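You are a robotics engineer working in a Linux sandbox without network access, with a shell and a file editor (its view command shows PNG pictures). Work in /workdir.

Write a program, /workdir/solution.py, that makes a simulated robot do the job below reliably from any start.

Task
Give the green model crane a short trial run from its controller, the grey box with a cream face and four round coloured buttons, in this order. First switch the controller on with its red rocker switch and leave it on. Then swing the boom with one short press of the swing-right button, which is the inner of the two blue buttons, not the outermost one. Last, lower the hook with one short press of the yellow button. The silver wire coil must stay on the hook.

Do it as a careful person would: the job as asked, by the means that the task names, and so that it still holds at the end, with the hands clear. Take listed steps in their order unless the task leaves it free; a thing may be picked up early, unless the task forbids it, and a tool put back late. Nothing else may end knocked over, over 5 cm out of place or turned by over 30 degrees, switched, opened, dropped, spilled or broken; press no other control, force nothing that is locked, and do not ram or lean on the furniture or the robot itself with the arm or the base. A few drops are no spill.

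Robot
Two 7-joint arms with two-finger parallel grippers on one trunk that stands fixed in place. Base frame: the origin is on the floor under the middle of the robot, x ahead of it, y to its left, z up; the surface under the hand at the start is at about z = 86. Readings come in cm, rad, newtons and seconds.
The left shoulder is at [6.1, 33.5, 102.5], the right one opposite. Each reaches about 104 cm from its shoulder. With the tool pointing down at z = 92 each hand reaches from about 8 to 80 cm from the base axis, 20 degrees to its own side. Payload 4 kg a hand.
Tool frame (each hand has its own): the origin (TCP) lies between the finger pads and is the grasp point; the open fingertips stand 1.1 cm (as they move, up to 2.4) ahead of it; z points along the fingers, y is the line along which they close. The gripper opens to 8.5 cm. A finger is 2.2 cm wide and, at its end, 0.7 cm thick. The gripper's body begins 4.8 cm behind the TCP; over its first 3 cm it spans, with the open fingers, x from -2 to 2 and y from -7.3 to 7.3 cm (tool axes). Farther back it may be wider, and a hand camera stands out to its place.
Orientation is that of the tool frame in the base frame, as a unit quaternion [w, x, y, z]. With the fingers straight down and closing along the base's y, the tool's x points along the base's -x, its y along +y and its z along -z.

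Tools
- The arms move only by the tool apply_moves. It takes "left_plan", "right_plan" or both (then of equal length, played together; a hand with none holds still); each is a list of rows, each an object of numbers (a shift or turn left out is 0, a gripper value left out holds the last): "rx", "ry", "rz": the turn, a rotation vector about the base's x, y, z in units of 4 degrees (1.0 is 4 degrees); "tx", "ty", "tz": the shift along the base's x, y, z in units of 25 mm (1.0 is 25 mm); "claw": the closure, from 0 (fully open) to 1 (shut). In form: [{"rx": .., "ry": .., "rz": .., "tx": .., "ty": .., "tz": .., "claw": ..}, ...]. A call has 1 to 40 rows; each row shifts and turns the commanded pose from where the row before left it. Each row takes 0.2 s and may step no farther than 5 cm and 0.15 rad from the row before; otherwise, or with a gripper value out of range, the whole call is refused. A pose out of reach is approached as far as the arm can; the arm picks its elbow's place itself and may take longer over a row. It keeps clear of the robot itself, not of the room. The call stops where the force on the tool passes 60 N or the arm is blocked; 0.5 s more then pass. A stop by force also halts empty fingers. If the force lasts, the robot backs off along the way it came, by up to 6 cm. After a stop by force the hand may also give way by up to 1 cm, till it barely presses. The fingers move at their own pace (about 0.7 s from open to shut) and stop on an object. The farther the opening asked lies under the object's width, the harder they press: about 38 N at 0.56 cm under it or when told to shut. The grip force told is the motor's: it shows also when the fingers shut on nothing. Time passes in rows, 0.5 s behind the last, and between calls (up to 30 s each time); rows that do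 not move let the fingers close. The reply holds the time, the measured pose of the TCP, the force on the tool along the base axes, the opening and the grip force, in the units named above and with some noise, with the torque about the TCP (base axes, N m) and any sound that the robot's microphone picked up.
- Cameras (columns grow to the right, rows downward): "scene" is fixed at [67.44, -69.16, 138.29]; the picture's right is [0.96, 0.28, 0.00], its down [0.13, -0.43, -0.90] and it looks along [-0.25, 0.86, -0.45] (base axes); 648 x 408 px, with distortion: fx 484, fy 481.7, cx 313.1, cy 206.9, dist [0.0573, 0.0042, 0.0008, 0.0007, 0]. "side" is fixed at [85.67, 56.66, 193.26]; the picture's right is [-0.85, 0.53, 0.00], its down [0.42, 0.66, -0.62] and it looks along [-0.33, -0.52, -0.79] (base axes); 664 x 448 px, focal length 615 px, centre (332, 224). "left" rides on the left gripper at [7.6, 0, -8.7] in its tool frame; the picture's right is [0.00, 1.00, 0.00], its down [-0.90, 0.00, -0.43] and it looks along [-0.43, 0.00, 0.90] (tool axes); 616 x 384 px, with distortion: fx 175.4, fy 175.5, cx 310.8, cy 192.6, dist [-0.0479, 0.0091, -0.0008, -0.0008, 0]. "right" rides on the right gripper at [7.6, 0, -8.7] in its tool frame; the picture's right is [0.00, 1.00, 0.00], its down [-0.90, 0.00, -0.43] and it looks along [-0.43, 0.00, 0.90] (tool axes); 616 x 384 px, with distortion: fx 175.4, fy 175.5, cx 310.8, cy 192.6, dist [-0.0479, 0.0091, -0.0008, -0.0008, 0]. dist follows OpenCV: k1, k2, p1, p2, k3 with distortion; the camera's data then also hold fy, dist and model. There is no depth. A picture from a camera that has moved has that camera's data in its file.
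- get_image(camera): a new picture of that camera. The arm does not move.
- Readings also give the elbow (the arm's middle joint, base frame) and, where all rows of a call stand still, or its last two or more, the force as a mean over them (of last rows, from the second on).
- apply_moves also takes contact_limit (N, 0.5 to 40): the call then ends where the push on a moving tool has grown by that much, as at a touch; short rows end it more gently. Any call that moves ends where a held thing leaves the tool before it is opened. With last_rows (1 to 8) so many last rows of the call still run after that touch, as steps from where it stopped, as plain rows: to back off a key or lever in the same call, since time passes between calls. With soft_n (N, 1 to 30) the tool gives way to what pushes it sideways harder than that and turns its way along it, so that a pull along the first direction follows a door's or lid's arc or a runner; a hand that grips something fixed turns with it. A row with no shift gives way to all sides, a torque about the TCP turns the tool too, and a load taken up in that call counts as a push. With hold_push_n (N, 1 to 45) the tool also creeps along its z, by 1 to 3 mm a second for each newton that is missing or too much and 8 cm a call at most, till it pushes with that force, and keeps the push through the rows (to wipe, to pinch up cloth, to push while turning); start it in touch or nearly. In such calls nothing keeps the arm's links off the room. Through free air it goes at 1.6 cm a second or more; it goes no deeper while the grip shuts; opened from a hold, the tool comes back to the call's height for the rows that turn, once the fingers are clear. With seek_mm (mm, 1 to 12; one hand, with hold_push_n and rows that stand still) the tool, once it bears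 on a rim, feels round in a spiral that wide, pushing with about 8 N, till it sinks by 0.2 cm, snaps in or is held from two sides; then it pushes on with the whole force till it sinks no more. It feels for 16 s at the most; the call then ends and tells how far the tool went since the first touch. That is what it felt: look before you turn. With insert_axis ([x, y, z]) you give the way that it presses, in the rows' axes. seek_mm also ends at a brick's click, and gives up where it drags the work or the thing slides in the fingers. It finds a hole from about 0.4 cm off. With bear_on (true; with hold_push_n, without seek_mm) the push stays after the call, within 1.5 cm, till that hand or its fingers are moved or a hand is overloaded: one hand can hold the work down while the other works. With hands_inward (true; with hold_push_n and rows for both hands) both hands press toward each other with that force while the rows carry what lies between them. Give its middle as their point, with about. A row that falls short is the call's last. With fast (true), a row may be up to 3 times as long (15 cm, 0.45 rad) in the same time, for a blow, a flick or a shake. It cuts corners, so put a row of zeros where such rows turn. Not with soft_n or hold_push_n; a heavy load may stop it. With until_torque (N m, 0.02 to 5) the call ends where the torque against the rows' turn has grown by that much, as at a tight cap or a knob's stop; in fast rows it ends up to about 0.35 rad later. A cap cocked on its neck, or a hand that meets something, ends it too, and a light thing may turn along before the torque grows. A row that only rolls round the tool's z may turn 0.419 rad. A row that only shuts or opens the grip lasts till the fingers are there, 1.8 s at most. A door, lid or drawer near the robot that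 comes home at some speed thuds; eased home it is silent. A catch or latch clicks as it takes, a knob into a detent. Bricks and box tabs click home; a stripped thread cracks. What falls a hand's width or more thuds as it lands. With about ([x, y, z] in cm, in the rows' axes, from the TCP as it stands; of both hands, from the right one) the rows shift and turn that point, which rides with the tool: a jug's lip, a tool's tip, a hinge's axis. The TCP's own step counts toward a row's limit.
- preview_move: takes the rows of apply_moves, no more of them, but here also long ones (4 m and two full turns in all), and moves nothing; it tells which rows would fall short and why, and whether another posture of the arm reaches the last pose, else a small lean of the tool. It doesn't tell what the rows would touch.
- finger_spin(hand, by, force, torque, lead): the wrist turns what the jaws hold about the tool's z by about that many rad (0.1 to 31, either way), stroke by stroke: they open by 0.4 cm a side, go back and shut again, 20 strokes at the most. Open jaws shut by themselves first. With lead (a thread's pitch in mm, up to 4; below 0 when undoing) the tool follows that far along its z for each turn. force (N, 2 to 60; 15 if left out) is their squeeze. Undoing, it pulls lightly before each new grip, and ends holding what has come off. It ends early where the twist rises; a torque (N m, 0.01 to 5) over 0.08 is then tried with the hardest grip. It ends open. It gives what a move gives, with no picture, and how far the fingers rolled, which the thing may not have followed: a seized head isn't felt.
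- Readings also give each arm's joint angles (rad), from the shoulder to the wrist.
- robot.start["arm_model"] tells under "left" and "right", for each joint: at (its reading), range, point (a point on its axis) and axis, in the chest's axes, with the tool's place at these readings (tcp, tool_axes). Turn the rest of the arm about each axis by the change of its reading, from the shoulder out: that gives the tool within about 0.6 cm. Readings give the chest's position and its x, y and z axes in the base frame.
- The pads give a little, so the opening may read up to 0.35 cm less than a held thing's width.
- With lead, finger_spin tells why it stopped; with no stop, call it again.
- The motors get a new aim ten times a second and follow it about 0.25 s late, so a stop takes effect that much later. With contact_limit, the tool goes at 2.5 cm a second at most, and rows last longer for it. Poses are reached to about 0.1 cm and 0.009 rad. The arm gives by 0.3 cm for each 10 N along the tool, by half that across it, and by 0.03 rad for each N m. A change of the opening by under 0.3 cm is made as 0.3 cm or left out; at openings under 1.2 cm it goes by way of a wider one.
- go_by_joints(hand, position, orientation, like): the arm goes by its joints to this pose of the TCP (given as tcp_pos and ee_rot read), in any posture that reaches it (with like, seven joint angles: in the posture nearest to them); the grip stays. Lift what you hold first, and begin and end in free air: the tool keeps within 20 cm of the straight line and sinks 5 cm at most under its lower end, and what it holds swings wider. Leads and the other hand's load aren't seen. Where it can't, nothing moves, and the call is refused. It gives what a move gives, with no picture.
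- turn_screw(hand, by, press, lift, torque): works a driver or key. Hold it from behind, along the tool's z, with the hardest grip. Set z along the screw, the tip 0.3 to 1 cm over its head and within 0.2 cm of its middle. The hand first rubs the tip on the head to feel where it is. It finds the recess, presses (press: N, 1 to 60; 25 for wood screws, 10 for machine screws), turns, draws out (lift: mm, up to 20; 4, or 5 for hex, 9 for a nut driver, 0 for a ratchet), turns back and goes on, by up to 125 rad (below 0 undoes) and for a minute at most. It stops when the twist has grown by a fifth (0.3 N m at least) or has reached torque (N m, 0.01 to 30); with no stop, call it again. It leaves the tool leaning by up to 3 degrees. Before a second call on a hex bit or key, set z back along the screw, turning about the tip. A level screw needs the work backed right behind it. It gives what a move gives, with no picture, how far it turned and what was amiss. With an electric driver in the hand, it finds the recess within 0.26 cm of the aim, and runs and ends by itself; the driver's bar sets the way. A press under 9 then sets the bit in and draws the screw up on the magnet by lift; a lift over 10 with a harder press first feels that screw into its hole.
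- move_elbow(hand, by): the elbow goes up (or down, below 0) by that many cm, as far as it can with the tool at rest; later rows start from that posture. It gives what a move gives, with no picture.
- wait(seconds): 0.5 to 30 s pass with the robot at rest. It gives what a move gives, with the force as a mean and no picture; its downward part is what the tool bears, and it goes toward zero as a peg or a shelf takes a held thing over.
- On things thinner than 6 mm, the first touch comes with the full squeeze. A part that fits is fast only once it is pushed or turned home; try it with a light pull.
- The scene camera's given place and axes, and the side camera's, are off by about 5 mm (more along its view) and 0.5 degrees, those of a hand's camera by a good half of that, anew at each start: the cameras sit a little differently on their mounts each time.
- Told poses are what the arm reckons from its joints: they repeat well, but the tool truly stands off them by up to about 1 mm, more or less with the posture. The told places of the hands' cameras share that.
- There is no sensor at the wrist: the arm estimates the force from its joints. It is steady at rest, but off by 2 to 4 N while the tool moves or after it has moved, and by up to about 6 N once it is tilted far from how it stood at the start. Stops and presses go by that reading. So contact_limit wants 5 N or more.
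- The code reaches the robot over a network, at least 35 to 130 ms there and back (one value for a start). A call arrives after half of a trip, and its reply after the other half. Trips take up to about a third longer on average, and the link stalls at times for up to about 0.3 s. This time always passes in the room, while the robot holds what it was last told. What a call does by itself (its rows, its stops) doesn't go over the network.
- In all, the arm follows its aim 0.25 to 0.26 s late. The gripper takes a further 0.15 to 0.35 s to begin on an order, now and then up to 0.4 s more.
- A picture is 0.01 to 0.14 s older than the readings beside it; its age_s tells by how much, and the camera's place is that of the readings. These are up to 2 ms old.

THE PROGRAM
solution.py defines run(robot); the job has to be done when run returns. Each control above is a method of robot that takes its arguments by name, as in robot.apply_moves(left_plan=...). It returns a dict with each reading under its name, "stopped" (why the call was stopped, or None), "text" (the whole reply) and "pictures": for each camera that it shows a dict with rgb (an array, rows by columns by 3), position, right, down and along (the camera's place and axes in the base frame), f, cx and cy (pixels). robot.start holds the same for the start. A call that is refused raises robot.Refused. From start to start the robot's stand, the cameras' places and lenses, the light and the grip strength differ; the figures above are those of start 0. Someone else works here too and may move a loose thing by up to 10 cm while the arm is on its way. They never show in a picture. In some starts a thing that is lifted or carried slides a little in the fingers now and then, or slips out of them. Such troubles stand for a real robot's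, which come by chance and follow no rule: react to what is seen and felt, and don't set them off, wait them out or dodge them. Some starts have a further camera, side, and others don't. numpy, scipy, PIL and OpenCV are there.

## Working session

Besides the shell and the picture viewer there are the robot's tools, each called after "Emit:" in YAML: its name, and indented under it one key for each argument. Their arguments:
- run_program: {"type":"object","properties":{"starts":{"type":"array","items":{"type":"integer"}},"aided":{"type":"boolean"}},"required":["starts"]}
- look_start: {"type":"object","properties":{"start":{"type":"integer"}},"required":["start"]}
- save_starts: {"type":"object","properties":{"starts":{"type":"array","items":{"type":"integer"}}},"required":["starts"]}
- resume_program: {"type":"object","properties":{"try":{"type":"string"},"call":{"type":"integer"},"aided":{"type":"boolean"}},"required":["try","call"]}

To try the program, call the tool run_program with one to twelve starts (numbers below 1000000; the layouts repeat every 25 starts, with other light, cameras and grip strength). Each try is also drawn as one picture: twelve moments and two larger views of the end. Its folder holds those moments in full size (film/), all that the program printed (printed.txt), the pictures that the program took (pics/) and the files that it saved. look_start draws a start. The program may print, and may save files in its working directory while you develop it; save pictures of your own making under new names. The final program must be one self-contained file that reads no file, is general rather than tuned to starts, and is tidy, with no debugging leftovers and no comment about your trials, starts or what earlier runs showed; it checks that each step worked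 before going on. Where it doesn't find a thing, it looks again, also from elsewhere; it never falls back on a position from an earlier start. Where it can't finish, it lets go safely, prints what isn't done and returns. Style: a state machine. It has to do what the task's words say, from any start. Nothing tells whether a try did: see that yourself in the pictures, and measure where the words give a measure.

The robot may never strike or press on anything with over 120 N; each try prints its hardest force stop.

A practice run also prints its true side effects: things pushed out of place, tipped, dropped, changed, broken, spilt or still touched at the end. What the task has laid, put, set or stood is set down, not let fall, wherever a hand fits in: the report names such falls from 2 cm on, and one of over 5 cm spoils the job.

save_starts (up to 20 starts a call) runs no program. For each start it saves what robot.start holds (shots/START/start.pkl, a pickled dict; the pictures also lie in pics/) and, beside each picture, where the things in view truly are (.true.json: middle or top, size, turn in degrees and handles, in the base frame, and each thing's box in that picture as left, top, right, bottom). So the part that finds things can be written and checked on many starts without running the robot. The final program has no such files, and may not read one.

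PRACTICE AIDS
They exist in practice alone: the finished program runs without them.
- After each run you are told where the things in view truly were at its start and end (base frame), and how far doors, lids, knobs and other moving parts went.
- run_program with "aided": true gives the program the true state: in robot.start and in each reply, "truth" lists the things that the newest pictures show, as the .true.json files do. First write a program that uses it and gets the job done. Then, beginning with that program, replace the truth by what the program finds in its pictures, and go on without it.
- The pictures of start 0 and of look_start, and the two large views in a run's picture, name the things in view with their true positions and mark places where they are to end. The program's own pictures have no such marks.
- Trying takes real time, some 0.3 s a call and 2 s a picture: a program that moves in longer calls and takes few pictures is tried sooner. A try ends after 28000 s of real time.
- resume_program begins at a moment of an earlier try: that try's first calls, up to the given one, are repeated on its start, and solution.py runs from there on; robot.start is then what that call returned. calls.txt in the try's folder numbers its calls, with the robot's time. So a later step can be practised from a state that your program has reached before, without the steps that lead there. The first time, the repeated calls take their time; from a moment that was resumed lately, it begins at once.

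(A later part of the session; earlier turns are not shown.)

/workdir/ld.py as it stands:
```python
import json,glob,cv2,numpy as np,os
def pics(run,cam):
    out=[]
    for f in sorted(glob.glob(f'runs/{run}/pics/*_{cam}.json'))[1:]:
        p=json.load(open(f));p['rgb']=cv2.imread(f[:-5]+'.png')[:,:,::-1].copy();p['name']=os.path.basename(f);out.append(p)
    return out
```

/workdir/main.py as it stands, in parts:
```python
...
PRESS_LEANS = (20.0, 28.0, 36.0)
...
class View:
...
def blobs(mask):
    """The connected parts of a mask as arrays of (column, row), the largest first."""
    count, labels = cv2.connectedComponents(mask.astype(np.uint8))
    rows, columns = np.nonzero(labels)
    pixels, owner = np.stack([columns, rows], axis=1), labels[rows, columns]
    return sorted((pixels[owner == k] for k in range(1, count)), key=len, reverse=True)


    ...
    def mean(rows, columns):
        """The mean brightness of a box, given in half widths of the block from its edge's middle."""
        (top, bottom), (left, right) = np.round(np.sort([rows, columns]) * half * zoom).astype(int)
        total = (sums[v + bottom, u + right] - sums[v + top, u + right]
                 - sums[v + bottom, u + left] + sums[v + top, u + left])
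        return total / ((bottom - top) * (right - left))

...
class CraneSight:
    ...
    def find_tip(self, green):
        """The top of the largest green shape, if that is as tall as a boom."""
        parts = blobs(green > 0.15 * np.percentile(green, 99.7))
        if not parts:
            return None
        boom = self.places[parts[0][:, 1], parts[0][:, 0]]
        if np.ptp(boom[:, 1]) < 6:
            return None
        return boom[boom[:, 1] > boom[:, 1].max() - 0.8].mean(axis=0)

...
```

Emit:
run_program:
  starts: [3]

```text
start 3: the program ran to its end; ended at 53 s after 48 calls; force stops 0; side effects: none; picture: runs/015_start3/film.png
truly, at the start (base frame, cm): crane power switch middle [67.9, 2.3, 90.3], turned to -12.0 degrees (shut -12.0, open 12.0); swing right button middle [64.2, -0.6, 90.3], slid to -0.0 (shut 0.0, open 0.3); hook down button middle [64.2, -8.0, 90.3], slid to -0.0 (shut 0.0, open 0.3); solder coil middle [72.3, -25.5, 91.7], turned -118.0 degrees; swing left button middle [64.2, 2.4, 90.3], slid to -0.0 (shut 0.0, open 0.3); crane controller cord middle [61.7, 30.1, 87.0]; hook up button middle [64.2, -5.0, 90.3], slid to -0.0 (shut 0.0, open 0.3); blue shop towel middle [47.3, 41.3, 86.1], its own corners [[36.6, 51.0, 86.2], [37.4, 31.2, 86.1], [57.3, 32.0, 86.1], [56.5, 51.7, 86.2]], 100% lying open; crane controller middle [65.8, -2.8, 88.0], turned -90.0 degrees; practice circuit board middle [71.8, 17.0, 86.5], turned -90.0 degrees; speed dial middle [67.7, -7.5, 90.7], turned to -0.0 degrees (shut -60.0, open 60.0); heat dial middle [80.9, 18.5, 92.9], turned to -60.0 degrees (shut -60.0, open 60.0); soldering station switch middle [80.9, 24.0, 92.5], turned to -12.0 degrees (shut -12.0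, open 12.0)
truly, at the end (base frame, cm): crane power switch middle [67.9, 2.1, 90.3], turned to 12.0 degrees (shut -12.0, open 12.0); swing right button middle [64.2, -0.6, 90.3], slid to -0.0 (shut 0.0, open 0.3); hook down button middle [64.2, -8.0, 90.3], slid to -0.0 (shut 0.0, open 0.3); solder coil middle [75.1, -23.8, 90.6], turned -142.0 degrees; swing left button middle [64.2, 2.4, 90.3], slid to -0.0 (shut 0.0, open 0.3); crane controller cord middle [61.7, 30.1, 87.0]; hook up button middle [64.2, -5.0, 90.3], slid to -0.0 (shut 0.0, open 0.3); blue shop towel middle [47.3, 41.3, 86.1], its own corners [[36.6, 51.0, 86.2], [37.4, 31.2, 86.1], [57.3, 32.0, 86.1], [56.5, 51.7, 86.2]], 100% lying open; crane controller middle [65.8, -2.8, 88.0], turned -90.0 degrees; practice circuit board middle [71.8, 17.0, 86.5], turned -90.0 degrees; speed dial middle [67.7, -7.5, 90.7], turned to -0.0 degrees (shut -60.0, open 60.0); heat dial middle [80.9, 18.5, 92.9], turned to -60.0 degrees (shut -60.0, open 60.0); soldering station switch middle [80.9, 24.0, 92.5], turned to -12.0 degrees (shut -12.0, open 12.0)
truly, parts that move: crane power switch turns from -12 (shut) to 12 (open) degrees: -12 at the start, -12 to 12 on the way, 12 at the end; swing right button slides from 0 (shut) to 3 (open) mm: -0 at the start, -0 to -0 on the way, -0 at the end; hook down button slides from 0 (shut) to 3 (open) mm: -0 at the start, -0 to -0 on the way, -0 at the end; swing left button slides from 0 (shut) to 3 (open) mm: -0 at the start, -0 to -0 on the way, -0 at the end; hook up button slides from 0 (shut) to 3 (open) mm: -0 at the start, -0 to -0 on the way, -0 at the end; speed dial turns from -60 (shut) to 60 (open) degrees: -0 at the start, -0 to -0 on the way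, -0 at the end; heat dial turns from -60 (shut) to 60 (open) degrees: -60 at the start, -60 to -60 on the way, -60 at the end; soldering station switch turns from -12 (shut) to 12 (open) degrees: -12 at the start, -12 to -12 on the way, -12 at the end
The boom moved by 1.3 cm in the picture.
[ 61.24 -30.18  98.6 ]
[ 61.22 -37.04  98.6 ]
The hook moved by 1.3 cm in the picture.
Coil: 0.9 cm2 seen under the hook.
Trial run done.
```

```bash
cd /workdir && python3 - <<'E'
s=open('main.py').read()
a="parts = blobs(green > 0.15 * np.percentile(green, 99.7))"
assert a in s
s=s.replace(a,"parts = blobs(green > max(0.15 * np.percentile(green, 99.7), 0.015))")
open('main.py','w').write(s)
E
cp main.py solution.py; python3 ev.py 010 | cut -c1-4,95-; python3 -m pyflakes solution.py 2>&1 | head; awk 'length>110' solution.py; sed -n '14,62p;250,300p;385,600p' solution.py
```

```text
13 + 1.19] boom 1.15 0.02 hook 1.25 -0.1 coil 1.96
14 - 1.29] boom 1.37 0.07 hook 1.32 -0.02 coil 1.52
15 +.22] boom 1.21 0.02 hook 1.29 -0.01 coil 2.06
16 +.24] boom 1.26 0.08 hook 1.17 -0.01 coil 1.85
17 +.28] boom 1.3 0.01 hook 1.29 -0.06 coil 1.82
18 +.27] boom 1.22 0.01 hook 1.3 0.0 coil 2.05
19 + 1.15] boom 1.28 0.01 hook 1.15 0.02 coil 1.58
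20 +6] boom 1.26 0.02 hook 1.22 -0.01 coil 1.65
python3.13: No module named pyflakes
        shoulders.append(mean((1.1, 1.6), (0.3 * side, 0.9 * side)) - mean((1.1, 1.6), (1.3 * side, 1.7 * side)))

HANDS = ("left", "right")
SIDE = {"left": 1.0, "right": -1.0}
UP = np.array([0.0, 0.0, 1.0])
BENCH_Z = 86.0

# The controller's face, from its middle: x from the buttons to the rocker, y along the buttons.
BOX_HEIGHT = 4.0
BUTTON_HEIGHT = 0.6
BUTTON_RADIUS = 0.85
HOOK_DOWN, HOOK_UP = (-1.6, -5.2), (-1.6, -2.2)
SWING_RIGHT, SWING_LEFT = (-1.6, 2.2), (-1.6, 5.2)
ROCKER, ROCKER_ON_END, LAMP = (2.1, 5.0), (2.1, 4.3), (2.1, 2.2)
ROCKER_ON_HEIGHT = 0.58
BUTTONS = (("yellow", HOOK_DOWN), ("green", HOOK_UP), ("blue", SWING_RIGHT), ("blue", SWING_LEFT))
MARKS = BUTTONS + (("red", ROCKER),)

# The shut fingers lean forward and press with the edge of their end that faces the camera.
FINGER_EDGE = np.array([1.1, 0.0, 2.4])
FINGERS_THICKNESS = 1.4
EDGE_SETBACK = 0.4
PRESS_LEANS = (20.0, 28.0, 36.0)
HOVER = 3.0
STROKE_START = 0.7
STROKE_DEPTHS = (0.8, 1.1, 1.4)
STROKE_HOLD_ROWS = 2
ROCKER_FORCES = (8.0, 11.0, 14.0)

# Places to look over the bench from: TCP ahead, to the hand's own side, above the bench; lean.
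SURVEY_POSES = ((42.0, 17.0, 26.0, 50.0), (46.0, 12.0, 32.0, 35.0), (42.0, 32.0, 26.0, 50.0))
# Where the pressing fingertips stand for a picture, from the middle of the controller's face.
FINGER_SIGHTING = (-22.0, 0.0, 8.0)
PANEL_SIGHTING = (-2.0, 0.0, 7.0)
SEARCH_SIGHTINGS = ((-5.0, 0.0, 18.0), (-12.0, 0.0, 24.0), (-8.0, 8.0, 24.0))
WATCH_LEAN = 45.0
WATCH_DISTANCES = (16.0, 20.0)
WATCH_HEIGHT = 12.5
HAND_GAP = 19.0
COIL_SPAN = (2.0, 4.8)
COIL_MIN_AREA = 0.7


class Unfinished(Exception):
    """The job cannot safely go on."""


# --------------------------------------------------------------------------- pictures

class View:
def spot_crane(views):
    """The middle of the crane: a large green thing that two views place above the bench."""
    sights = [(view, view.ray(part.mean(axis=0)), len(part))
              for view in views for part in green_parts(view)[:3]]
    best_area, best = 3.0, None
    for k, (one, ray_one, pixels_one) in enumerate(sights):
        for two, ray_two, pixels_two in sights[:k]:
            if one is two or ray_one @ ray_two > 0.99:
                continue
            (a, b), *_ = np.linalg.lstsq(np.stack([ray_one, -ray_two], axis=1),
                                         two.position - one.position, rcond=None)
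            ends = one.position + a * ray_one, two.position + b * ray_two
            middle = np.mean(ends, axis=0)
            area = min(pixels_one * (a * ray_one @ one.axes[2] / one.focal[0]) ** 2,
                       pixels_two * (b * ray_two @ two.axes[2] / two.focal[0]) ** 2)
            if (min(a, b) > 10 and np.linalg.norm(ends[0] - ends[1]) < 2.5
                    and 6 < middle[2] - BENCH_Z < 16 and area > best_area):
                best_area, best = area, middle
    return best


class CraneSight:
    """The watcher's picture, laid on an upright plane through the crane.

    `tip` and `block` are the boom's tip and the green hook block as (leftward, upward) on that
    plane, or None where they are not seen.
    """
    CELL = 0.1

    def __init__(self, view, crane):
        steps = np.arange(-12.0, 12.0, self.CELL)
        self.places = np.stack(np.meshgrid(steps, steps), axis=-1)
        grid = crane + np.concatenate([np.zeros_like(self.places[..., :1]), self.places], axis=-1)
        rgb = view.sample(view.rgb, grid)
        self.grey = rgb.mean(axis=2) / max(np.median(rgb), 1e-3)
        r, g, b = cv2.split(rgb)
        green = cv2.GaussianBlur(g - np.maximum(r, (r + b) / 2), (0, 0), 2.0)
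        self.tip = self.find_tip(green - np.median(green))
        self.block = None if self.tip is None else self.find_block(green)

    def find_tip(self, green):
        """The top of the largest green shape, if that is as tall as a boom."""
        parts = blobs(green > max(0.15 * np.percentile(green, 99.7), 0.015))
        if not parts:
            return None
        boom = self.places[parts[0][:, 1], parts[0][:, 0]]
        if np.ptp(boom[:, 1]) < 6:
            return None
        return boom[boom[:, 1] > boom[:, 1].max() - 0.8].mean(axis=0)

    def find_block(self, green):
    def wait(self, seconds):
        self.readings = self.robot.wait(seconds=seconds)

    def look(self, camera):
        return View(self.robot.get_image(camera=camera)["pictures"][camera])


# --------------------------------------------------------------------------- the job

class State(Enum):
    SURVEY = auto()
    POST_WATCHER = auto()
    APPROACH = auto()
    SWITCH_ON = auto()
    SWING_BOOM = auto()
    LOWER_HOOK = auto()
    INSPECT = auto()
    WITHDRAW = auto()
    END = auto()


class TrialRun:
    """The state machine; the method of each state returns the next state."""

    def __init__(self, robot):
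        self.robot = robot
        self.arms = Arms(robot)
        self.home = {hand: self.arms.pose(hand) for hand in HANDS}
        self.fixed_cameras = [name for name in robot.start["pictures"] if name not in HANDS]
        self.presser, self.watcher = HANDS
        self.panel = self.crane = None
        self.lean = PRESS_LEANS[0]
        self.mount_offsets = []
        self.face_z = None
        self.sights = []
        self.to_do = {State.SWITCH_ON: "switch the controller on",
                      State.SWING_BOOM: "swing the boom",
                      State.LOWER_HOOK: "lower the hook",
                      State.INSPECT: "confirm that the controller is on and the coil on the hook",
                      State.WITHDRAW: "take the hands clear"}

    def run(self):
        steps = {State.SURVEY: self.survey, State.POST_WATCHER: self.post_watcher,
                 State.APPROACH: self.approach, State.SWITCH_ON: self.switch_on,
                 State.SWING_BOOM: self.swing_boom, State.LOWER_HOOK: self.lower_hook,
                 State.INSPECT: self.inspect, State.WITHDRAW: self.withdraw}
        state = State.SURVEY
        while state is not State.END:
            try:
                following = steps[state]()
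                self.to_do.pop(state, None)
            except (Unfinished, self.robot.Refused) as trouble:
                print(f"Stopped in {state.name}: {trouble}")
                following = State.END if state is State.WITHDRAW else State.WITHDRAW
            state = following
        print("Not done: " + "; ".join(self.to_do.values()) if self.to_do else "Trial run done.")

    # ---- states

    def survey(self):
        views = [View(self.robot.start["pictures"][name]) for name in self.fixed_cameras]
        hand_views = []
        for ahead, aside, height, lean in SURVEY_POSES:
            self.arms.move({hand: (np.array([ahead, SIDE[hand] * aside, BENCH_Z + height]), tool_turn(lean))
                            for hand in HANDS}, claw=0.0)
            hand_views += [self.arms.look(hand) for hand in HANDS]
            self.panel = find_panel(hand_views[-2:]) or self.panel or find_panel(views)
            self.crane = spot_crane(hand_views)
            if self.crane is None:
                self.crane = spot_crane(hand_views + views)
            if self.panel is not None and self.crane is not None:
                break
        if self.panel is None:
            raise Unfinished("the controller was not found")
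        if self.crane is None:
            print("The crane was not found; the presses are checked by their clicks alone.")
            return State.APPROACH
        if self.crane[1] > self.panel.middle[1]:
            self.presser, self.watcher = self.watcher, self.presser
        return State.POST_WATCHER

    def post_watcher(self):
        for distance in WATCH_DISTANCES:
            position = np.array([self.crane[0] - distance, self.crane[1], BENCH_Z + WATCH_HEIGHT])
            self.arms.move({self.watcher: (position, tool_turn(WATCH_LEAN))})
            if self.watch_crane().block is not None:
                break
        return State.APPROACH

    def approach(self):
        self.prepare_reach()
        self.look_from(FINGER_SIGHTING, claw=1.0)
        if self.arms.readings[f"{self.presser}_opening"] > 0.4:
            raise Unfinished("the fingers did not shut")
        self.panel = measure_panel(self.look_from(PANEL_SIGHTING)) or self.search_again()
        self.prepare_reach()
        return State.SWITCH_ON

    def switch_on(self):
        self.hover_over(ROCKER_ON_END)
        for force in ROCKER_FORCES:
            self.push_rocker(force)
            if self.lamp_is_lit():
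                return State.SWING_BOOM
        raise Unfinished("the controller's lamp stays dark")

    def swing_boom(self):
        self.press_once(SWING_RIGHT, "boom", boom_travel)
        return State.LOWER_HOOK

    def lower_hook(self):
        self.press_once(HOOK_DOWN, "hook", hook_travel)
        return State.INSPECT

    def inspect(self):
        sight = self.watch_crane()
        if not self.lamp_is_lit():
            raise Unfinished("the controller's lamp has gone out")
        if sight is None or sight.block is None:
            raise Unfinished("the hook cannot be seen")
        area = sight.coil_area(self.sights)
        print(f"Coil: {area:.1f} cm2 seen under the hook.")
        if area < COIL_MIN_AREA:
            raise Unfinished("no coil is seen on the hook")
        return State.WITHDRAW

    def withdraw(self):
        for hand in (self.presser, self.watcher):
            position, turn = self.arms.pose(hand)
            clear = position + [-4.0, 0.0, 0.0]
            clear[2] = max(position[2], BENCH_Z + 20.0)
            self.arms.move({hand: (clear, turn)})
        self.arms.move(self.home)
        return State.END

    # ---- seeing

    def lamp_is_lit(self):
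        view = self.hover_over(ROCKER_ON_END)
        return lamp_level(view, self.panel) > 0.85

    def watch_crane(self):
        if self.crane is None:
            return None
        for _ in range(3):
            sight = CraneSight(self.arms.look(self.watcher), self.crane)
            if sight.block is not None:
                break
        return sight

    def presser_view(self):
        """A picture of the pressing hand, its camera's place corrected by the fingertips in it."""
        view = self.arms.look(self.presser)
        offset = mount_offset(view, self.arms.edge(self.presser))
        if offset is not None:
            self.mount_offsets.append(offset)
        if self.mount_offsets:
            view.correct_mount(np.median(self.mount_offsets, axis=0))
        return view

    def look_from(self, offset, claw=None):
        """A picture of the pressing hand, with its fingertips that far off the panel's middle."""
        turn = self.press_turn()
        self.arms.move({self.presser: (self.panel.middle + offset - turn.apply(FINGER_EDGE), turn)}, claw)
        return self.presser_view()

    def search_again(self):
        """Finds a controller that is not where it was, from higher up or by the fixed cameras."""
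        for offset in SEARCH_SIGHTINGS:
            panel = find_panel([self.look_from(offset)])
            if panel is not None:
                return panel
        panel = find_panel([self.arms.look(name) for name in self.fixed_cameras])
        if panel is None:
            raise Unfinished("the controller is no longer seen")
        return panel

    # ---- pressing

    def press_turn(self):
        """The fingers close along the row of buttons and lean away from the robot."""
        return tool_turn(self.lean, (self.panel.yaw + np.pi / 2) % np.pi - np.pi / 2)

    def press_pose(self, place, height):
        """The TCP's pose with the fingers' edge that high over the top of a control."""
        turn = self.press_turn()
        forward = turn.apply([0.0, 0.0, 1.0]) * [1, 1, 0]
        edge = self.panel.point(place) - EDGE_SETBACK * forward / np.linalg.norm(forward)
        edge[2] = (edge[2] if self.face_z is None else self.face_z) + BUTTON_HEIGHT + height
        return edge - turn.apply(FINGER_EDGE), turn

    def make_room(self):
        """Shifts the watching hand sideways if the controls lie too near it for the other hand."""
        position, turn = self.arms.pose(self.watcher)
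        side = SIDE[self.watcher]
        lack = HAND_GAP + max(side * (self.panel.point(place) - position)[1] for _, place in MARKS)
        if lack <= 0:
            return
        position[1] += side * lack
        if self.crane is not None:
            ahead, aside, _ = self.crane - position
            turn = tool_turn(WATCH_LEAN, np.arctan2(aside, ahead))
        self.arms.move({self.watcher: (position, turn)})

    def prepare_reach(self):
        """Clears the way to the controls and takes the least lean that reaches all three."""
        self.make_room()
        for self.lean in PRESS_LEANS:
            if all(self.arms.reaches(self.presser, *self.press_pose(place, HOVER))
                   for place in (ROCKER_ON_END, SWING_RIGHT, HOOK_DOWN)):
                return
        raise Unfinished("the controller is out of reach")

    def hover_over(self, place):
        """Holds the fingertips over a control until a fresh picture confirms it; returns that."""
        for _ in range(7):
```

```bash
cd /workdir && python3 - <<'E'
s=open('main.py').read()
def rep(a,b,n=1):
    global s
    assert s.count(a)==n,a
    s=s.replace(a,b)
rep('''        shoulders.append(mean((1.1, 1.6), (0.3 * side, 0.9 * side)) - mean((1.1, 1.6), (1.3 * side, 1.7 * side)))
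''','''        shoulders.append(mean((1.1, 1.6), (0.3 * side, 0.9 * side))
                         - mean((1.1, 1.6), (1.3 * side, 1.7 * side)))
''')
rep('''        for self.lean in PRESS_LEANS:
''','''        for lean in PRESS_LEANS:
            self.lean = lean
''')
rep('''WATCH_LEAN = 45.0
''','''
# The watching hand stands in front of the crane and looks through its open fingers.
WATCH_LEAN = 45.0
''')
rep('''COIL_SPAN = (2.0, 4.8)
''','''
# The coil hangs this far under the hook block and covers at least this area (cm2).
COIL_SPAN = (2.0, 4.8)
''')
open('main.py','w').write(s)
E
cp main.py solution.py; python3 -c "import solution"; grep -c "def run(robot)" solution.py; md5sum solution.py; tail -62 solution.py
```

```text
1
80d3e0687d6436a59fc8091004ef9aa9  solution.py
            if all(self.arms.reaches(self.presser, *self.press_pose(place, HOVER))
                   for place in (ROCKER_ON_END, SWING_RIGHT, HOOK_DOWN)):
                return
        raise Unfinished("the controller is out of reach")

    def hover_over(self, place):
        """Holds the fingertips over a control until a fresh picture confirms it; returns that."""
        for _ in range(7):
            self.arms.move({self.presser: self.press_pose(place, HOVER)})
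            view = self.presser_view()
            panel = measure_panel(view)
            self.panel = panel or self.search_again()
            shift, turn = self.arms.way_to(self.presser, *self.press_pose(place, HOVER))
            if panel is not None and np.linalg.norm(shift) < 0.6 and np.linalg.norm(turn) < 0.1:
                return view
            if np.linalg.norm(shift) > 2.0:
                self.prepare_reach()
        raise Unfinished("the fingers could not be lined up with the control")

    def push_rocker(self, force):
        """Pushes the rocker's ON end down to its stop, which also gives the face's true height."""
        start, _ = self.arms.way_to(self.presser, *self.press_pose(ROCKER_ON_END, 1.2))
        rows = [plan_row(start)] + [plan_row(-0.15 * UP)] * 20
        reply = self.arms.play({self.presser: rows}, contact_limit=force)
        felt = self.arms.edge(self.presser)[2] - ROCKER_ON_HEIGHT
        if reply["stopped"] and abs(felt - self.panel.middle[2]) < 1.0:
            self.face_z = felt
        self.arms.play({self.presser: [plan_row(HOVER / 2 * UP)] * 2})

    def stroke(self, place, depth):
        """Down, a moment's hold and up again in one call, so that no delay lengthens the press."""
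        start, _ = self.arms.way_to(self.presser, *self.press_pose(place, STROKE_START))
        lifts = [0.0, -STROKE_START, -depth] + [0.0] * STROKE_HOLD_ROWS + [depth, HOVER / 2, HOVER / 2]
        rows = [plan_row(start / 2)] * 2 + [plan_row(lift * UP) for lift in lifts]
        reply = self.arms.play({self.presser: rows})
        if reply["stopped"]:
            raise Unfinished(f"the press was stopped: {reply['stopped']}")
        return "click" in str(reply.get("heard"))

    def press_once(self, place, part, travel):
        """One press of a button. It is tried anew only if it neither clicked nor moved the crane."""
        for depth in STROKE_DEPTHS:
            self.hover_over(place)
            before = self.watch_crane()
            clicked = self.stroke(place, depth)
            self.arms.wait(3.0)
            moved = travel(before, self.watch_crane())
            if clicked or (moved is not None and moved > 0.2):
                break
        else:
            raise Unfinished(f"the button for the {part} did not go down")
        self.sights.append(before)
        if moved is None:
            print(f"The button clicked; the {part} could not be seen.")
        elif moved > 0.2:
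            print(f"The {part} moved by {moved:.1f} cm in the picture.")
        else:
            raise Unfinished(f"the button clicked, but the {part} did not move")


def run(robot):
    TrialRun(robot).run()
```

Emit:
run_program:
  starts: [21,22,23,24,125,1351,2477,30503,41629,552755,663881,774907]

```text
start 21: the program ran to its end; ended at 49 s after 39 calls; force stops 0; side effects: none; picture: runs/016_start21/film.png
truly, at the start (base frame, cm): crane power switch middle [67.9, 2.3, 90.3], turned to -12.0 degrees (shut -12.0, open 12.0); swing right button middle [64.2, -0.6, 90.3], slid to -0.0 (shut 0.0, open 0.3); hook down button middle [64.2, -8.0, 90.3], slid to -0.0 (shut 0.0, open 0.3); solder coil middle [72.3, -25.5, 91.7], turned -118.0 degrees; hook up button middle [64.2, -5.0, 90.3], slid to -0.0 (shut 0.0, open 0.3); crane controller cord middle [61.7, 30.1, 87.0]; speed dial middle [67.7, -7.5, 90.7], turned to -0.0 degrees (shut -60.0, open 60.0); swing left button middle [64.2, 2.4, 90.3], slid to -0.0 (shut 0.0, open 0.3); control cable middle [66.7, -17.7, 86.3]; blue shop towel middle [47.3, 41.3, 86.1], its own corners [[36.6, 51.0, 86.2], [37.4, 31.2, 86.1], [57.3, 32.0, 86.1], [56.5, 51.7, 86.2]], 100% lying open; crane hook middle [72.3, -25.5, 93.7], turned to -0.0 degrees (shut -100.0, open 100.0); crane controller middle [65.8, -2.8, 88.0], turned -90.0 degrees; connector box middle [70.2, -25.9, 88.0], turned -85.0 degrees; practice circuit board middle [71.8, 17.0, 86.5], turned -90.0 degrees; driver board middle [72.2, -23.1, 87.0], turned -90.0 degrees; crane boom middle [77.0, -30.4, 95.2], turned to -0.0 degrees (shut 0.0, open 360.0)
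truly, at the end (base frame, cm): crane power switch middle [67.9, 2.1, 90.3], turned to 12.0 degrees (shut -12.0, open 12.0); swing right button middle [64.2, -0.6, 90.3], slid to -0.0 (shut 0.0, open 0.3); hook down button middle [64.2, -8.0, 90.3], slid to -0.0 (shut 0.0, open 0.3); solder coil middle [75.0, -23.8, 90.6], turned -141.0 degrees; hook up button middle [64.2, -5.0, 90.3], slid to -0.0 (shut 0.0, open 0.3); crane controller cord middle [61.7, 30.1, 87.0]; speed dial middle [67.7, -7.5, 90.7], turned to 0.0 degrees (shut -60.0, open 60.0); swing left button middle [64.2, 2.4, 90.3], slid to -0.0 (shut 0.0, open 0.3); hoist line middle [74.9, -23.8, 98.8], slid to 0.37 (shut -1.5, open 2.4); control cable middle [66.7, -17.7, 86.3]; blue shop towel middle [47.3, 41.3, 86.1], its own corners [[36.6, 51.0, 86.2], [37.4, 31.2, 86.1], [57.3, 32.0, 86.1], [56.5, 51.7, 86.2]], 100% lying open; hoist line middle [75.0, -23.8, 96.9], slid to 0.75 (shut -3.0, open 4.6); crane controller middle [65.8, -2.8, 88.0], turned -90.0 degrees; hoist line middle [75.0, -23.8, 95.2], slid to 1.12 (shut -4.4, open 6.9); connector box middle [70.2, -25.9, 88.0], turned -85.0 degrees; crane hook middle [75.0, -23.8, 92.6], turned to -0.1 degrees (shut -100.0, open 100.0)
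truly, parts that move: crane power switch turns from -12 (shut) to 12 (open) degrees: -12 at the start, -12 to 12 on the way, 12 at the end; swing right button slides from 0 (shut) to 3 (open) mm: -0 at the start, -0 to -0 on the way, -0 at the end; hook down button slides from 0 (shut) to 3 (open) mm: -0 at the start, -0 to -0 on the way, -0 at the end; hook up button slides from 0 (shut) to 3 (open) mm: -0 at the start, -0 to -0 on the way, -0 at the end; speed dial turns from -60 (shut) to 60 (open) degrees: -0 at the start, -0 to -0 on the way, 0 at the end; swing left button slides from 0 (shut) to 3 (open) mm: -0 at the start, -0 to -0 on the way, -0 at the end; crane hook turns from -100 (shut) to 100 (open) degrees: -0 at the start, -0.1 to -0 on the way, -0.1 at the end; crane boom turns from 0 (shut) to 360 (open) degrees: -0 at the start, -23.3 to -0 on the way, -23.3 at the end
The boom moved by 1.3 cm in the picture.
The hook moved by 1.2 cm in the picture.
Coil: 1.8 cm2 seen under the hook.
Trial run done.

start 22: the program ran to its end; ended at 47 s after 39 calls; force stops 0; side effects: none; picture: runs/016_start22/film.png
truly, at the start (base frame, cm): crane power switch middle [67.9, 2.3, 90.3], turned to -12.0 degrees (shut -12.0, open 12.0); swing right button middle [64.2, -0.6, 90.3], slid to -0.0 (shut 0.0, open 0.3); hook down button middle [64.2, -8.0, 90.3], slid to -0.0 (shut 0.0, open 0.3); solder coil middle [72.3, -25.5, 91.7], turned -118.0 degrees; hook up button middle [64.2, -5.0, 90.3], slid to -0.0 (shut 0.0, open 0.3); speed dial middle [67.7, -7.5, 90.7], turned to -0.0 degrees (shut -60.0, open 60.0); crane controller cord middle [61.7, 30.1, 87.0]; blue shop towel middle [47.3, 41.3, 86.1], its own corners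 [[36.6, 51.0, 86.2], [37.4, 31.2, 86.1], [57.3, 32.0, 86.1], [56.5, 51.7, 86.2]], 100% lying open; hoist line middle [72.3, -25.5, 96.3], slid to 0.0 (shut -4.4, open 6.9); control cable middle [66.7, -17.7, 86.3]; swing left button middle [64.2, 2.4, 90.3], slid to -0.0 (shut 0.0, open 0.3); crane controller middle [65.8, -2.8, 88.0], turned -90.0 degrees; crane hook middle [72.3, -25.5, 93.7], turned to -0.0 degrees (shut -100.0, open 100.0); connector box middle [70.2, -25.9, 88.0], turned -85.0 degrees; driver board middle [72.2, -23.1, 87.0], turned -90.0 degrees; practice circuit board middle [71.8, 17.0, 86.5], turned -90.0 degrees
truly, at the end (base frame, cm): crane power switch middle [67.9, 2.1, 90.3], turned to 12.0 degrees (shut -12.0, open 12.0); swing right button middle [64.2, -0.6, 90.3], slid to -0.0 (shut 0.0, open 0.3); hook down button middle [64.2, -8.0, 90.3], slid to -0.0 (shut 0.0, open 0.3); solder coil middle [75.4, -23.7, 90.5], turned -145.0 degrees; hook up button middle [64.2, -5.0, 90.3], slid to -0.0 (shut 0.0, open 0.3); speed dial middle [67.7, -7.5, 90.7], turned to -0.0 degrees (shut -60.0, open 60.0); crane controller cord middle [61.7, 30.1, 87.0]; blue shop towel middle [47.3, 41.3, 86.1], its own corners [[36.6, 51.0, 86.2], [37.4, 31.2, 86.1], [57.3, 32.0, 86.1], [56.5, 51.7, 86.2]], 100% lying open; control cable middle [66.7, -17.7, 86.3]; swing left button middle [64.2, 2.4, 90.3], slid to -0.0 (shut 0.0, open 0.3); crane controller middle [65.8, -2.8, 88.0], turned -90.0 degrees; hoist line middle [75.4, -23.7, 98.7], slid to 0.41 (shut -1.5, open 2.4); hoist line middle [75.4, -23.7, 96.9], slid to 0.82 (shut -3.0, open 4.6); hoist line middle [75.4, -23.7, 95.1], slid to 1.23 (shut -4.4, open 6.9); connector box middle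 [70.2, -25.9, 88.0], turned -85.0 degrees; crane hook middle [75.4, -23.7, 92.5], turned to -0.1 degrees (shut -100.0, open 100.0)
truly, parts that move: crane power switch turns from -12 (shut) to 12 (open) degrees: -12 at the start, -12 to 12 on the way, 12 at the end; swing right button slides from 0 (shut) to 3 (open) mm: -0 at the start, -0 to -0 on the way, -0 at the end; hook down button slides from 0 (shut) to 3 (open) mm: -0 at the start, -0 to -0 on the way, -0 at the end; hook up button slides from 0 (shut) to 3 (open) mm: -0 at the start, -0 to -0 on the way, -0 at the end; speed dial turns from -60 (shut) to 60 (open) degrees: -0 at the start, -0 to -0 on the way, -0 at the end; hoist line slides from -44 (shut) to 69 (open) mm: 0 at the start, 0 to 12.3 on the way, 12.3 at the end; swing left button slides from 0 (shut) to 3 (open) mm: -0 at the start, -0 to -0 on the way, -0 at the end; crane hook turns from -100 (shut) to 100 (open) degrees: -0 at the start, -0.1 to -0 on the way, -0.1 at the end
The boom moved by 1.3 cm in the picture.
The hook moved by 1.3 cm in the picture.
Coil: 1.4 cm2 seen under the hook.
Trial run done.

start 23: the program ran to its end; ended at 49 s after 39 calls; force stops 0; side effects: none; picture: runs/016_start23/film.png
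truly, at the start (base frame, cm): crane power switch middle [67.9, 2.3, 90.3], turned to -12.0 degrees (shut -12.0, open 12.0); swing right button middle [64.2, -0.6, 90.3], slid to -0.0 (shut 0.0, open 0.3); hook down button middle [64.2, -8.0, 90.3], slid to -0.0 (shut 0.0, open 0.3); solder coil middle [72.3, -25.5, 91.7], turned -118.0 degrees; hook up button middle [64.2, -5.0, 90.3], slid to -0.0 (shut 0.0, open 0.3); speed dial middle [67.7, -7.5, 90.7], turned to -0.0 degrees (shut -60.0, open 60.0); control cable middle [66.7, -17.7, 86.3]; crane controller middle [65.8, -2.8, 88.0], turned -90.0 degrees; swing left button middle [64.2, 2.4, 90.3], slid to -0.0 (shut 0.0, open 0.3); connector box middle [70.2, -25.9, 88.0], turned -85.0 degrees; driver board middle [72.2, -23.1, 87.0], turned -90.0 degrees; crane boom middle [77.0, -30.4, 95.2], turned to -0.0 degrees (shut 0.0, open 360.0); servo lead middle [76.4, -25.3, 89.3]; model crane middle [76.4, -32.0, 89.8], turned -90.0 degrees; steel rule middle [72.3, -36.7, 86.0], turned -77.0 degrees
truly, at the end (base frame, cm): crane power switch middle [67.9, 2.1, 90.3], turned to 12.0 degrees (shut -12.0, open 12.0); swing right button middle [64.2, -0.6, 90.3], slid to -0.0 (shut 0.0, open 0.3); hook down button middle [64.2, -8.0, 90.3], slid to -0.0 (shut 0.0, open 0.3); solder coil middle [75.0, -23.8, 90.6], turned -142.0 degrees; hook up button middle [64.2, -5.0, 90.3], slid to -0.0 (shut 0.0, open 0.3); speed dial middle [67.7, -7.5, 90.7], turned to -0.0 degrees (shut -60.0, open 60.0); hoist line middle [75.0, -23.8, 98.8], slid to 0.37 (shut -1.5, open 2.4); control cable middle [66.7, -17.7, 86.3]; hoist line middle [75.0, -23.8, 96.9], slid to 0.75 (shut -3.0, open 4.6); crane controller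 middle [65.8, -2.8, 88.0], turned -90.0 degrees; hoist line middle [75.0, -23.8, 95.2], slid to 1.12 (shut -4.4, open 6.9); swing left button middle [64.2, 2.4, 90.3], slid to -0.0 (shut 0.0, open 0.3); connector box middle [70.2, -25.9, 88.0], turned -85.0 degrees; crane hook middle [75.0, -23.8, 92.6], turned to -0.1 degrees (shut -100.0, open 100.0); red wire middle [72.5, -23.1, 87.9]; driver board middle [72.2, -23.1, 87.0], turned -90.0 degrees
truly, parts that move: crane power switch turns from -12 (shut) to 12 (open) degrees: -12 at the start, -12 to 12 on the way, 12 at the end; swing right button slides from 0 (shut) to 3 (open) mm: -0 at the start, -0 to -0 on the way, -0 at the end; hook down button slides from 0 (shut) to 3 (open) mm: -0 at the start, -0 to -0 on the way, -0 at the end; hook up button slides from 0 (shut) to 3 (open) mm: -0 at the start, -0 to -0 on the way, -0 at the end; speed dial turns from -60 (shut) to 60 (open) degrees: -0 at the start, -0 to -0 on the way, -0 at the end; swing left button slides from 0 (shut) to 3 (open) mm: -0 at the start, -0 to -0 on the way, -0 at the end; crane boom turns from 0 (shut) to 360 (open) degrees: -0 at the start, -23.6 to -0 on the way, -23.6 at the end; slewing gear turns from 0 (shut) to 360 (open) degrees: -0 at the start, -0 to -0 on the way, -0 at the end
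The boom moved by 1.3 cm in the picture.
The hook moved by 1.3 cm in the picture.
Coil: 2.3 cm2 seen under the hook.
Trial run done.

start 24: the program ran to its end; ended at 46 s after 39 calls; force stops 0; side effects: none; picture: runs/016_start24/film.png
truly, at the start (base frame, cm): crane power switch middle [67.9, 2.3, 90.3], turned to -12.0 degrees (shut -12.0, open 12.0); swing right button middle [64.2, -0.6, 90.3], slid to -0.0 (shut 0.0, open 0.3); hook down button middle [64.2, -8.0, 90.3], slid to -0.0 (shut 0.0, open 0.3); solder coil middle [72.3, -25.5, 91.7], turned -118.0 degrees; swing left button middle [64.2, 2.4, 90.3], slid to -0.0 (shut 0.0, open 0.3); crane controller cord middle [61.7, 30.1, 87.0]; blue shop towel middle [47.3, 41.3, 86.1], its own corners [[36.6, 51.0, 86.2], [37.4, 31.2, 86.1], [57.3, 32.0, 86.1], [56.5, 51.7, 86.2]], 100% lying open; hook up button middle [64.2, -5.0, 90.3], slid to -0.0 (shut 0.0, open 0.3); crane controller middle [65.8, -2.8, 88.0], turned -90.0 degrees; practice circuit board middle [71.8, 17.0, 86.5], turned -90.0 degrees; speed dial middle [67.7, -7.5, 90.7], turned to -0.0 degrees (shut -60.0, open 60.0); heat dial middle [80.9, 18.5, 92.9], turned to -60.0 degrees (shut -60.0, open 60.0); soldering station switch middle [80.9, 24.0, 92.5], turned to -12.0 degrees (shut -12.0, open 12.0); hoist line middle [72.3, -25.5, 96.3], slid to 0.0 (shut -4.4, open 6.9); control cable middle [66.7, -17.7, 86.3]
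truly, at the end (base frame, cm): crane power switch middle [67.9, 2.1, 90.3], turned to 12.0 degrees (shut -12.0, open 12.0); swing right button middle [64.2, -0.6, 90.3], slid to -0.0 (shut 0.0, open 0.3); hook down button middle [64.2, -8.0, 90.3], slid to -0.0 (shut 0.0, open 0.3); solder coil middle [75.1, -23.8, 90.6], turned -142.0 degrees; swing left button middle [64.2, 2.4, 90.3], slid to -0.0 (shut 0.0, open 0.3); crane controller cord middle [61.7, 30.1, 87.0]; blue shop towel middle [47.3, 41.3, 86.1], its own corners [[36.6, 51.0, 86.2], [37.4, 31.2, 86.1], [57.3, 32.0, 86.1], [56.5, 51.7, 86.2]], 100% lying open; hook up button middle [64.2, -5.0, 90.3], slid to -0.0 (shut 0.0, open 0.3); crane controller middle [65.8, -2.8, 88.0], turned -90.0 degrees; practice circuit board middle [71.8, 17.0, 86.5], turned -90.0 degrees; speed dial middle [67.7, -7.5, 90.7], turned to -0.0 degrees (shut -60.0, open 60.0); heat dial middle [80.9, 18.5, 92.9], turned to -60.0 degrees (shut -60.0, open 60.0); soldering station switch middle [80.9, 24.0, 92.5], turned to -12.0 degrees (shut -12.0, open 12.0); control cable middle [66.7, -17.7, 86.3]
truly, parts that move: crane power switch turns from -12 (shut) to 12 (open) degrees: -12 at the start, -12 to 12 on the way, 12 at the end; swing right button slides from 0 (shut) to 3 (open) mm: -0 at the start, -0 to -0 on the way, -0 at the end; hook down button slides from 0 (shut) to 3 (open) mm: -0 at the start, -0 to -0 on the way, -0 at the end; swing left button slides from 0 (shut) to 3 (open) mm: -0 at the start, -0 to -0 on the way, -0 at the end; hook up button slides from 0 (shut) to 3 (open) mm: -0 at the start, -0 to -0 on the way, -0 at the end; speed dial turns from -60 (shut) to 60 (open) degrees: -0 at the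 start, -0 to -0 on the way, -0 at the end; heat dial turns from -60 (shut) to 60 (open) degrees: -60 at the start, -60 to -60 on the way, -60 at the end; soldering station switch turns from -12 (shut) to 12 (open) degrees: -12 at the start, -12 to -12 on the way, -12 at the end
The boom moved by 1.3 cm in the picture.
The hook moved by 1.3 cm in the picture.
Coil: 1.8 cm2 seen under the hook.
Trial run done.

start 125: the program ran to its end; ended at 45 s after 39 calls; force stops 0; side effects: none; picture: runs/016_start125/film.png
truly, at the start (base frame, cm): crane power switch middle [62.9, 7.3, 90.3], turned to -12.0 degrees (shut -12.0, open 12.0); swing right button middle [59.2, 4.4, 90.3], slid to -0.0 (shut 0.0, open 0.3); hook down button middle [59.2, -3.0, 90.3], slid to -0.0 (shut 0.0, open 0.3); solder coil middle [67.3, -20.5, 91.7], turned -118.0 degrees; crane controller cord middle [56.7, 35.1, 87.0]; swing left button middle [59.2, 7.4, 90.3], slid to -0.0 (shut 0.0, open 0.3); blue shop towel middle [42.3, 46.3, 86.1], its own corners [[31.6, 56.0, 86.2], [32.4, 36.2, 86.1], [52.3, 37.0, 86.1], [51.5, 56.7, 86.2]], 100% lying open; hook up button middle [59.2, 0.0, 90.3], slid to -0.0 (shut 0.0, open 0.3); practice circuit board middle [66.8, 22.0, 86.5], turned -90.0 degrees; speed dial middle [62.7, -2.5, 90.7], turned to -0.0 degrees (shut -60.0, open 60.0); hoist line middle [67.3, -20.5, 96.3], slid to 0.0 (shut -4.4, open 6.9); crane controller middle [60.8, 2.2, 88.0], turned -90.0 degrees; crane hook middle [67.3, -20.5, 93.7], turned to -0.0 degrees (shut -100.0, open 100.0); control cable middle [61.7, -12.7, 86.3]; heat dial middle [75.9, 23.5, 92.9], turned to -60.0 degrees (shut -60.0, open 60.0); soldering station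 switch middle [75.9, 29.0, 92.5], turned to -12.0 degrees (shut -12.0, open 12.0)
truly, at the end (base frame, cm): crane power switch middle [62.9, 7.1, 90.3], turned to 12.0 degrees (shut -12.0, open 12.0); swing right button middle [59.2, 4.4, 90.3], slid to -0.0 (shut 0.0, open 0.3); hook down button middle [59.2, -3.0, 90.3], slid to -0.0 (shut 0.0, open 0.3); solder coil middle [70.0, -18.8, 90.6], turned -142.0 degrees; crane controller cord middle [56.7, 35.1, 87.0]; swing left button middle [59.2, 7.4, 90.3], slid to -0.0 (shut 0.0, open 0.3); blue shop towel middle [42.3, 46.3, 86.1], its own corners [[31.6, 56.0, 86.2], [32.4, 36.2, 86.1], [52.3, 37.0, 86.1], [51.5, 56.7, 86.2]], 100% lying open; hook up button middle [59.2, 0.0, 90.3], slid to -0.0 (shut 0.0, open 0.3); practice circuit board middle [66.8, 22.0, 86.5], turned -90.0 degrees; speed dial middle [62.7, -2.5, 90.7], turned to 0.0 degrees (shut -60.0, open 60.0); crane controller middle [60.8, 2.2, 88.0], turned -90.0 degrees; hoist line middle [70.0, -18.8, 98.8], slid to 0.37 (shut -1.5, open 2.4); hoist line middle [70.0, -18.8, 96.9], slid to 0.74 (shut -3.0, open 4.6); control cable middle [61.7, -12.7, 86.3]; heat dial middle [75.9, 23.5, 92.9], turned to -60.0 degrees (shut -60.0, open 60.0); hoist line middle [70.0, -18.8, 95.2], slid to 1.1 (shut -4.4, open 6.9)
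truly, parts that move: crane power switch turns from -12 (shut) to 12 (open) degrees: -12 at the start, -12 to 12 on the way, 12 at the end; swing right button slides from 0 (shut) to 3 (open) mm: -0 at the start, -0 to -0 on the way, -0 at the end; hook down button slides from 0 (shut) to 3 (open) mm: -0 at the start, -0 to -0 on the way, -0 at the end; swing left button slides from 0 (shut) to 3 (open) mm: -0 at the start, -0 to -0 on the way, -0 at the end; hook up button slides from 0 (shut) to 3 (open) mm: -0 at the start, -0 to -0 on the way, -0 at the end; speed dial turns from -60 (shut) to 60 (open) degrees: -0 at the start, -0 to -0 on the way, 0 at the end; hoist line slides from -44 (shut) to 69 (open) mm: 0 at the start, 0 to 11 on the way, 11 at the end; crane hook turns from -100 (shut) to 100 (open) degrees: -0 at the start, -0.1 to -0 on the way, -0.1 at the end
The boom moved by 1.2 cm in the picture.
The hook moved by 1.2 cm in the picture.
Coil: 1.7 cm2 seen under the hook.
Trial run done.

start 1351: the program ran to its end; ended at 49 s after 39 calls; force stops 0; side effects: none; picture: runs/016_start1351/film.png
truly, at the start (base frame, cm): crane power switch middle [62.9, 2.3, 90.3], turned to -12.0 degrees (shut -12.0, open 12.0); swing right button middle [59.2, -0.6, 90.3], slid to -0.0 (shut 0.0, open 0.3); hook down button middle [59.2, -8.0, 90.3], slid to -0.0 (shut 0.0, open 0.3); solder coil middle [67.3, -25.5, 91.7], turned -118.0 degrees; hook up button middle [59.2, -5.0, 90.3], slid to -0.0 (shut 0.0, open 0.3); hoist line middle [67.3, -25.5, 96.3], slid to 0.0 (shut -4.4, open 6.9); swing left button middle [59.2, 2.4, 90.3], slid to -0.0 (shut 0.0, open 0.3); blue shop towel middle [42.3, 41.3, 86.1], its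 own corners [[31.6, 51.0, 86.2], [32.4, 31.2, 86.1], [52.3, 32.0, 86.1], [51.5, 51.7, 86.2]], 100% lying open; crane controller cord middle [56.7, 30.1, 87.0]; speed dial middle [62.7, -7.5, 90.7], turned to -0.0 degrees (shut -60.0, open 60.0); crane hook middle [67.3, -25.5, 93.7], turned to -0.0 degrees (shut -100.0, open 100.0); control cable middle [61.7, -17.7, 86.3]; crane controller middle [60.8, -2.8, 88.0], turned -90.0 degrees
truly, at the end (base frame, cm): crane power switch middle [62.9, 2.1, 90.3], turned to 12.0 degrees (shut -12.0, open 12.0); swing right button middle [59.2, -0.6, 90.3], slid to -0.0 (shut 0.0, open 0.3); hook down button middle [59.2, -8.0, 90.3], slid to -0.0 (shut 0.0, open 0.3); solder coil middle [70.3, -23.7, 90.5], turned -144.0 degrees; hook up button middle [59.2, -5.0, 90.3], slid to -0.0 (shut 0.0, open 0.3); swing left button middle [59.2, 2.4, 90.3], slid to -0.0 (shut 0.0, open 0.3); blue shop towel middle [42.3, 41.3, 86.1], its own corners [[31.6, 51.0, 86.2], [32.4, 31.2, 86.1], [52.3, 32.0, 86.1], [51.5, 51.7, 86.2]], 100% lying open; crane controller cord middle [56.7, 30.1, 87.0]; speed dial middle [62.7, -7.5, 90.7], turned to -0.0 degrees (shut -60.0, open 60.0); hoist line middle [70.3, -23.7, 98.7], slid to 0.41 (shut -1.5, open 2.4); hoist line middle [70.3, -23.7, 96.9], slid to 0.81 (shut -3.0, open 4.6); control cable middle [61.7, -17.7, 86.3]; crane controller middle [60.8, -2.8, 88.0], turned -90.0 degrees; hoist line middle [70.3, -23.7, 95.1], slid to 1.22 (shut -4.4, open 6.9)
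truly, parts that move: crane power switch turns from -12 (shut) to 12 (open) degrees: -12 at the start, -12 to 12 on the way, 12 at the end; swing right button slides from 0 (shut) to 3 (open) mm: -0 at the start, -0 to -0 on the way, -0 at the end; hook down button slides from 0 (shut) to 3 (open) mm: -0 at the start, -0 to -0 on the way, -0 at the end; hook up button slides from 0 (shut) to 3 (open) mm: -0 at the start, -0 to -0 on the way, -0 at the end; hoist line slides from -44 (shut) to 69 (open) mm: 0 at the start, 0 to 12.2 on the way, 12.2 at the end; swing left button slides from 0 (shut) to 3 (open) mm: -0 at the start, -0 to -0 on the way, -0 at the end; speed dial turns from -60 (shut) to 60 (open) degrees: -0 at the start, -0 to -0 on the way, -0 at the end; crane hook turns from -100 (shut) to 100 (open) degrees: -0 at the start, -0.1 to -0 on the way, -0.1 at the end
The boom moved by 1.4 cm in the picture.
The hook moved by 1.2 cm in the picture.
Coil: 1.2 cm2 seen under the hook.
Trial run done.

start 2477: the program ran to its end; ended at 45 s after 39 calls; force stops 0; side effects: none; picture: runs/016_start2477/film.png
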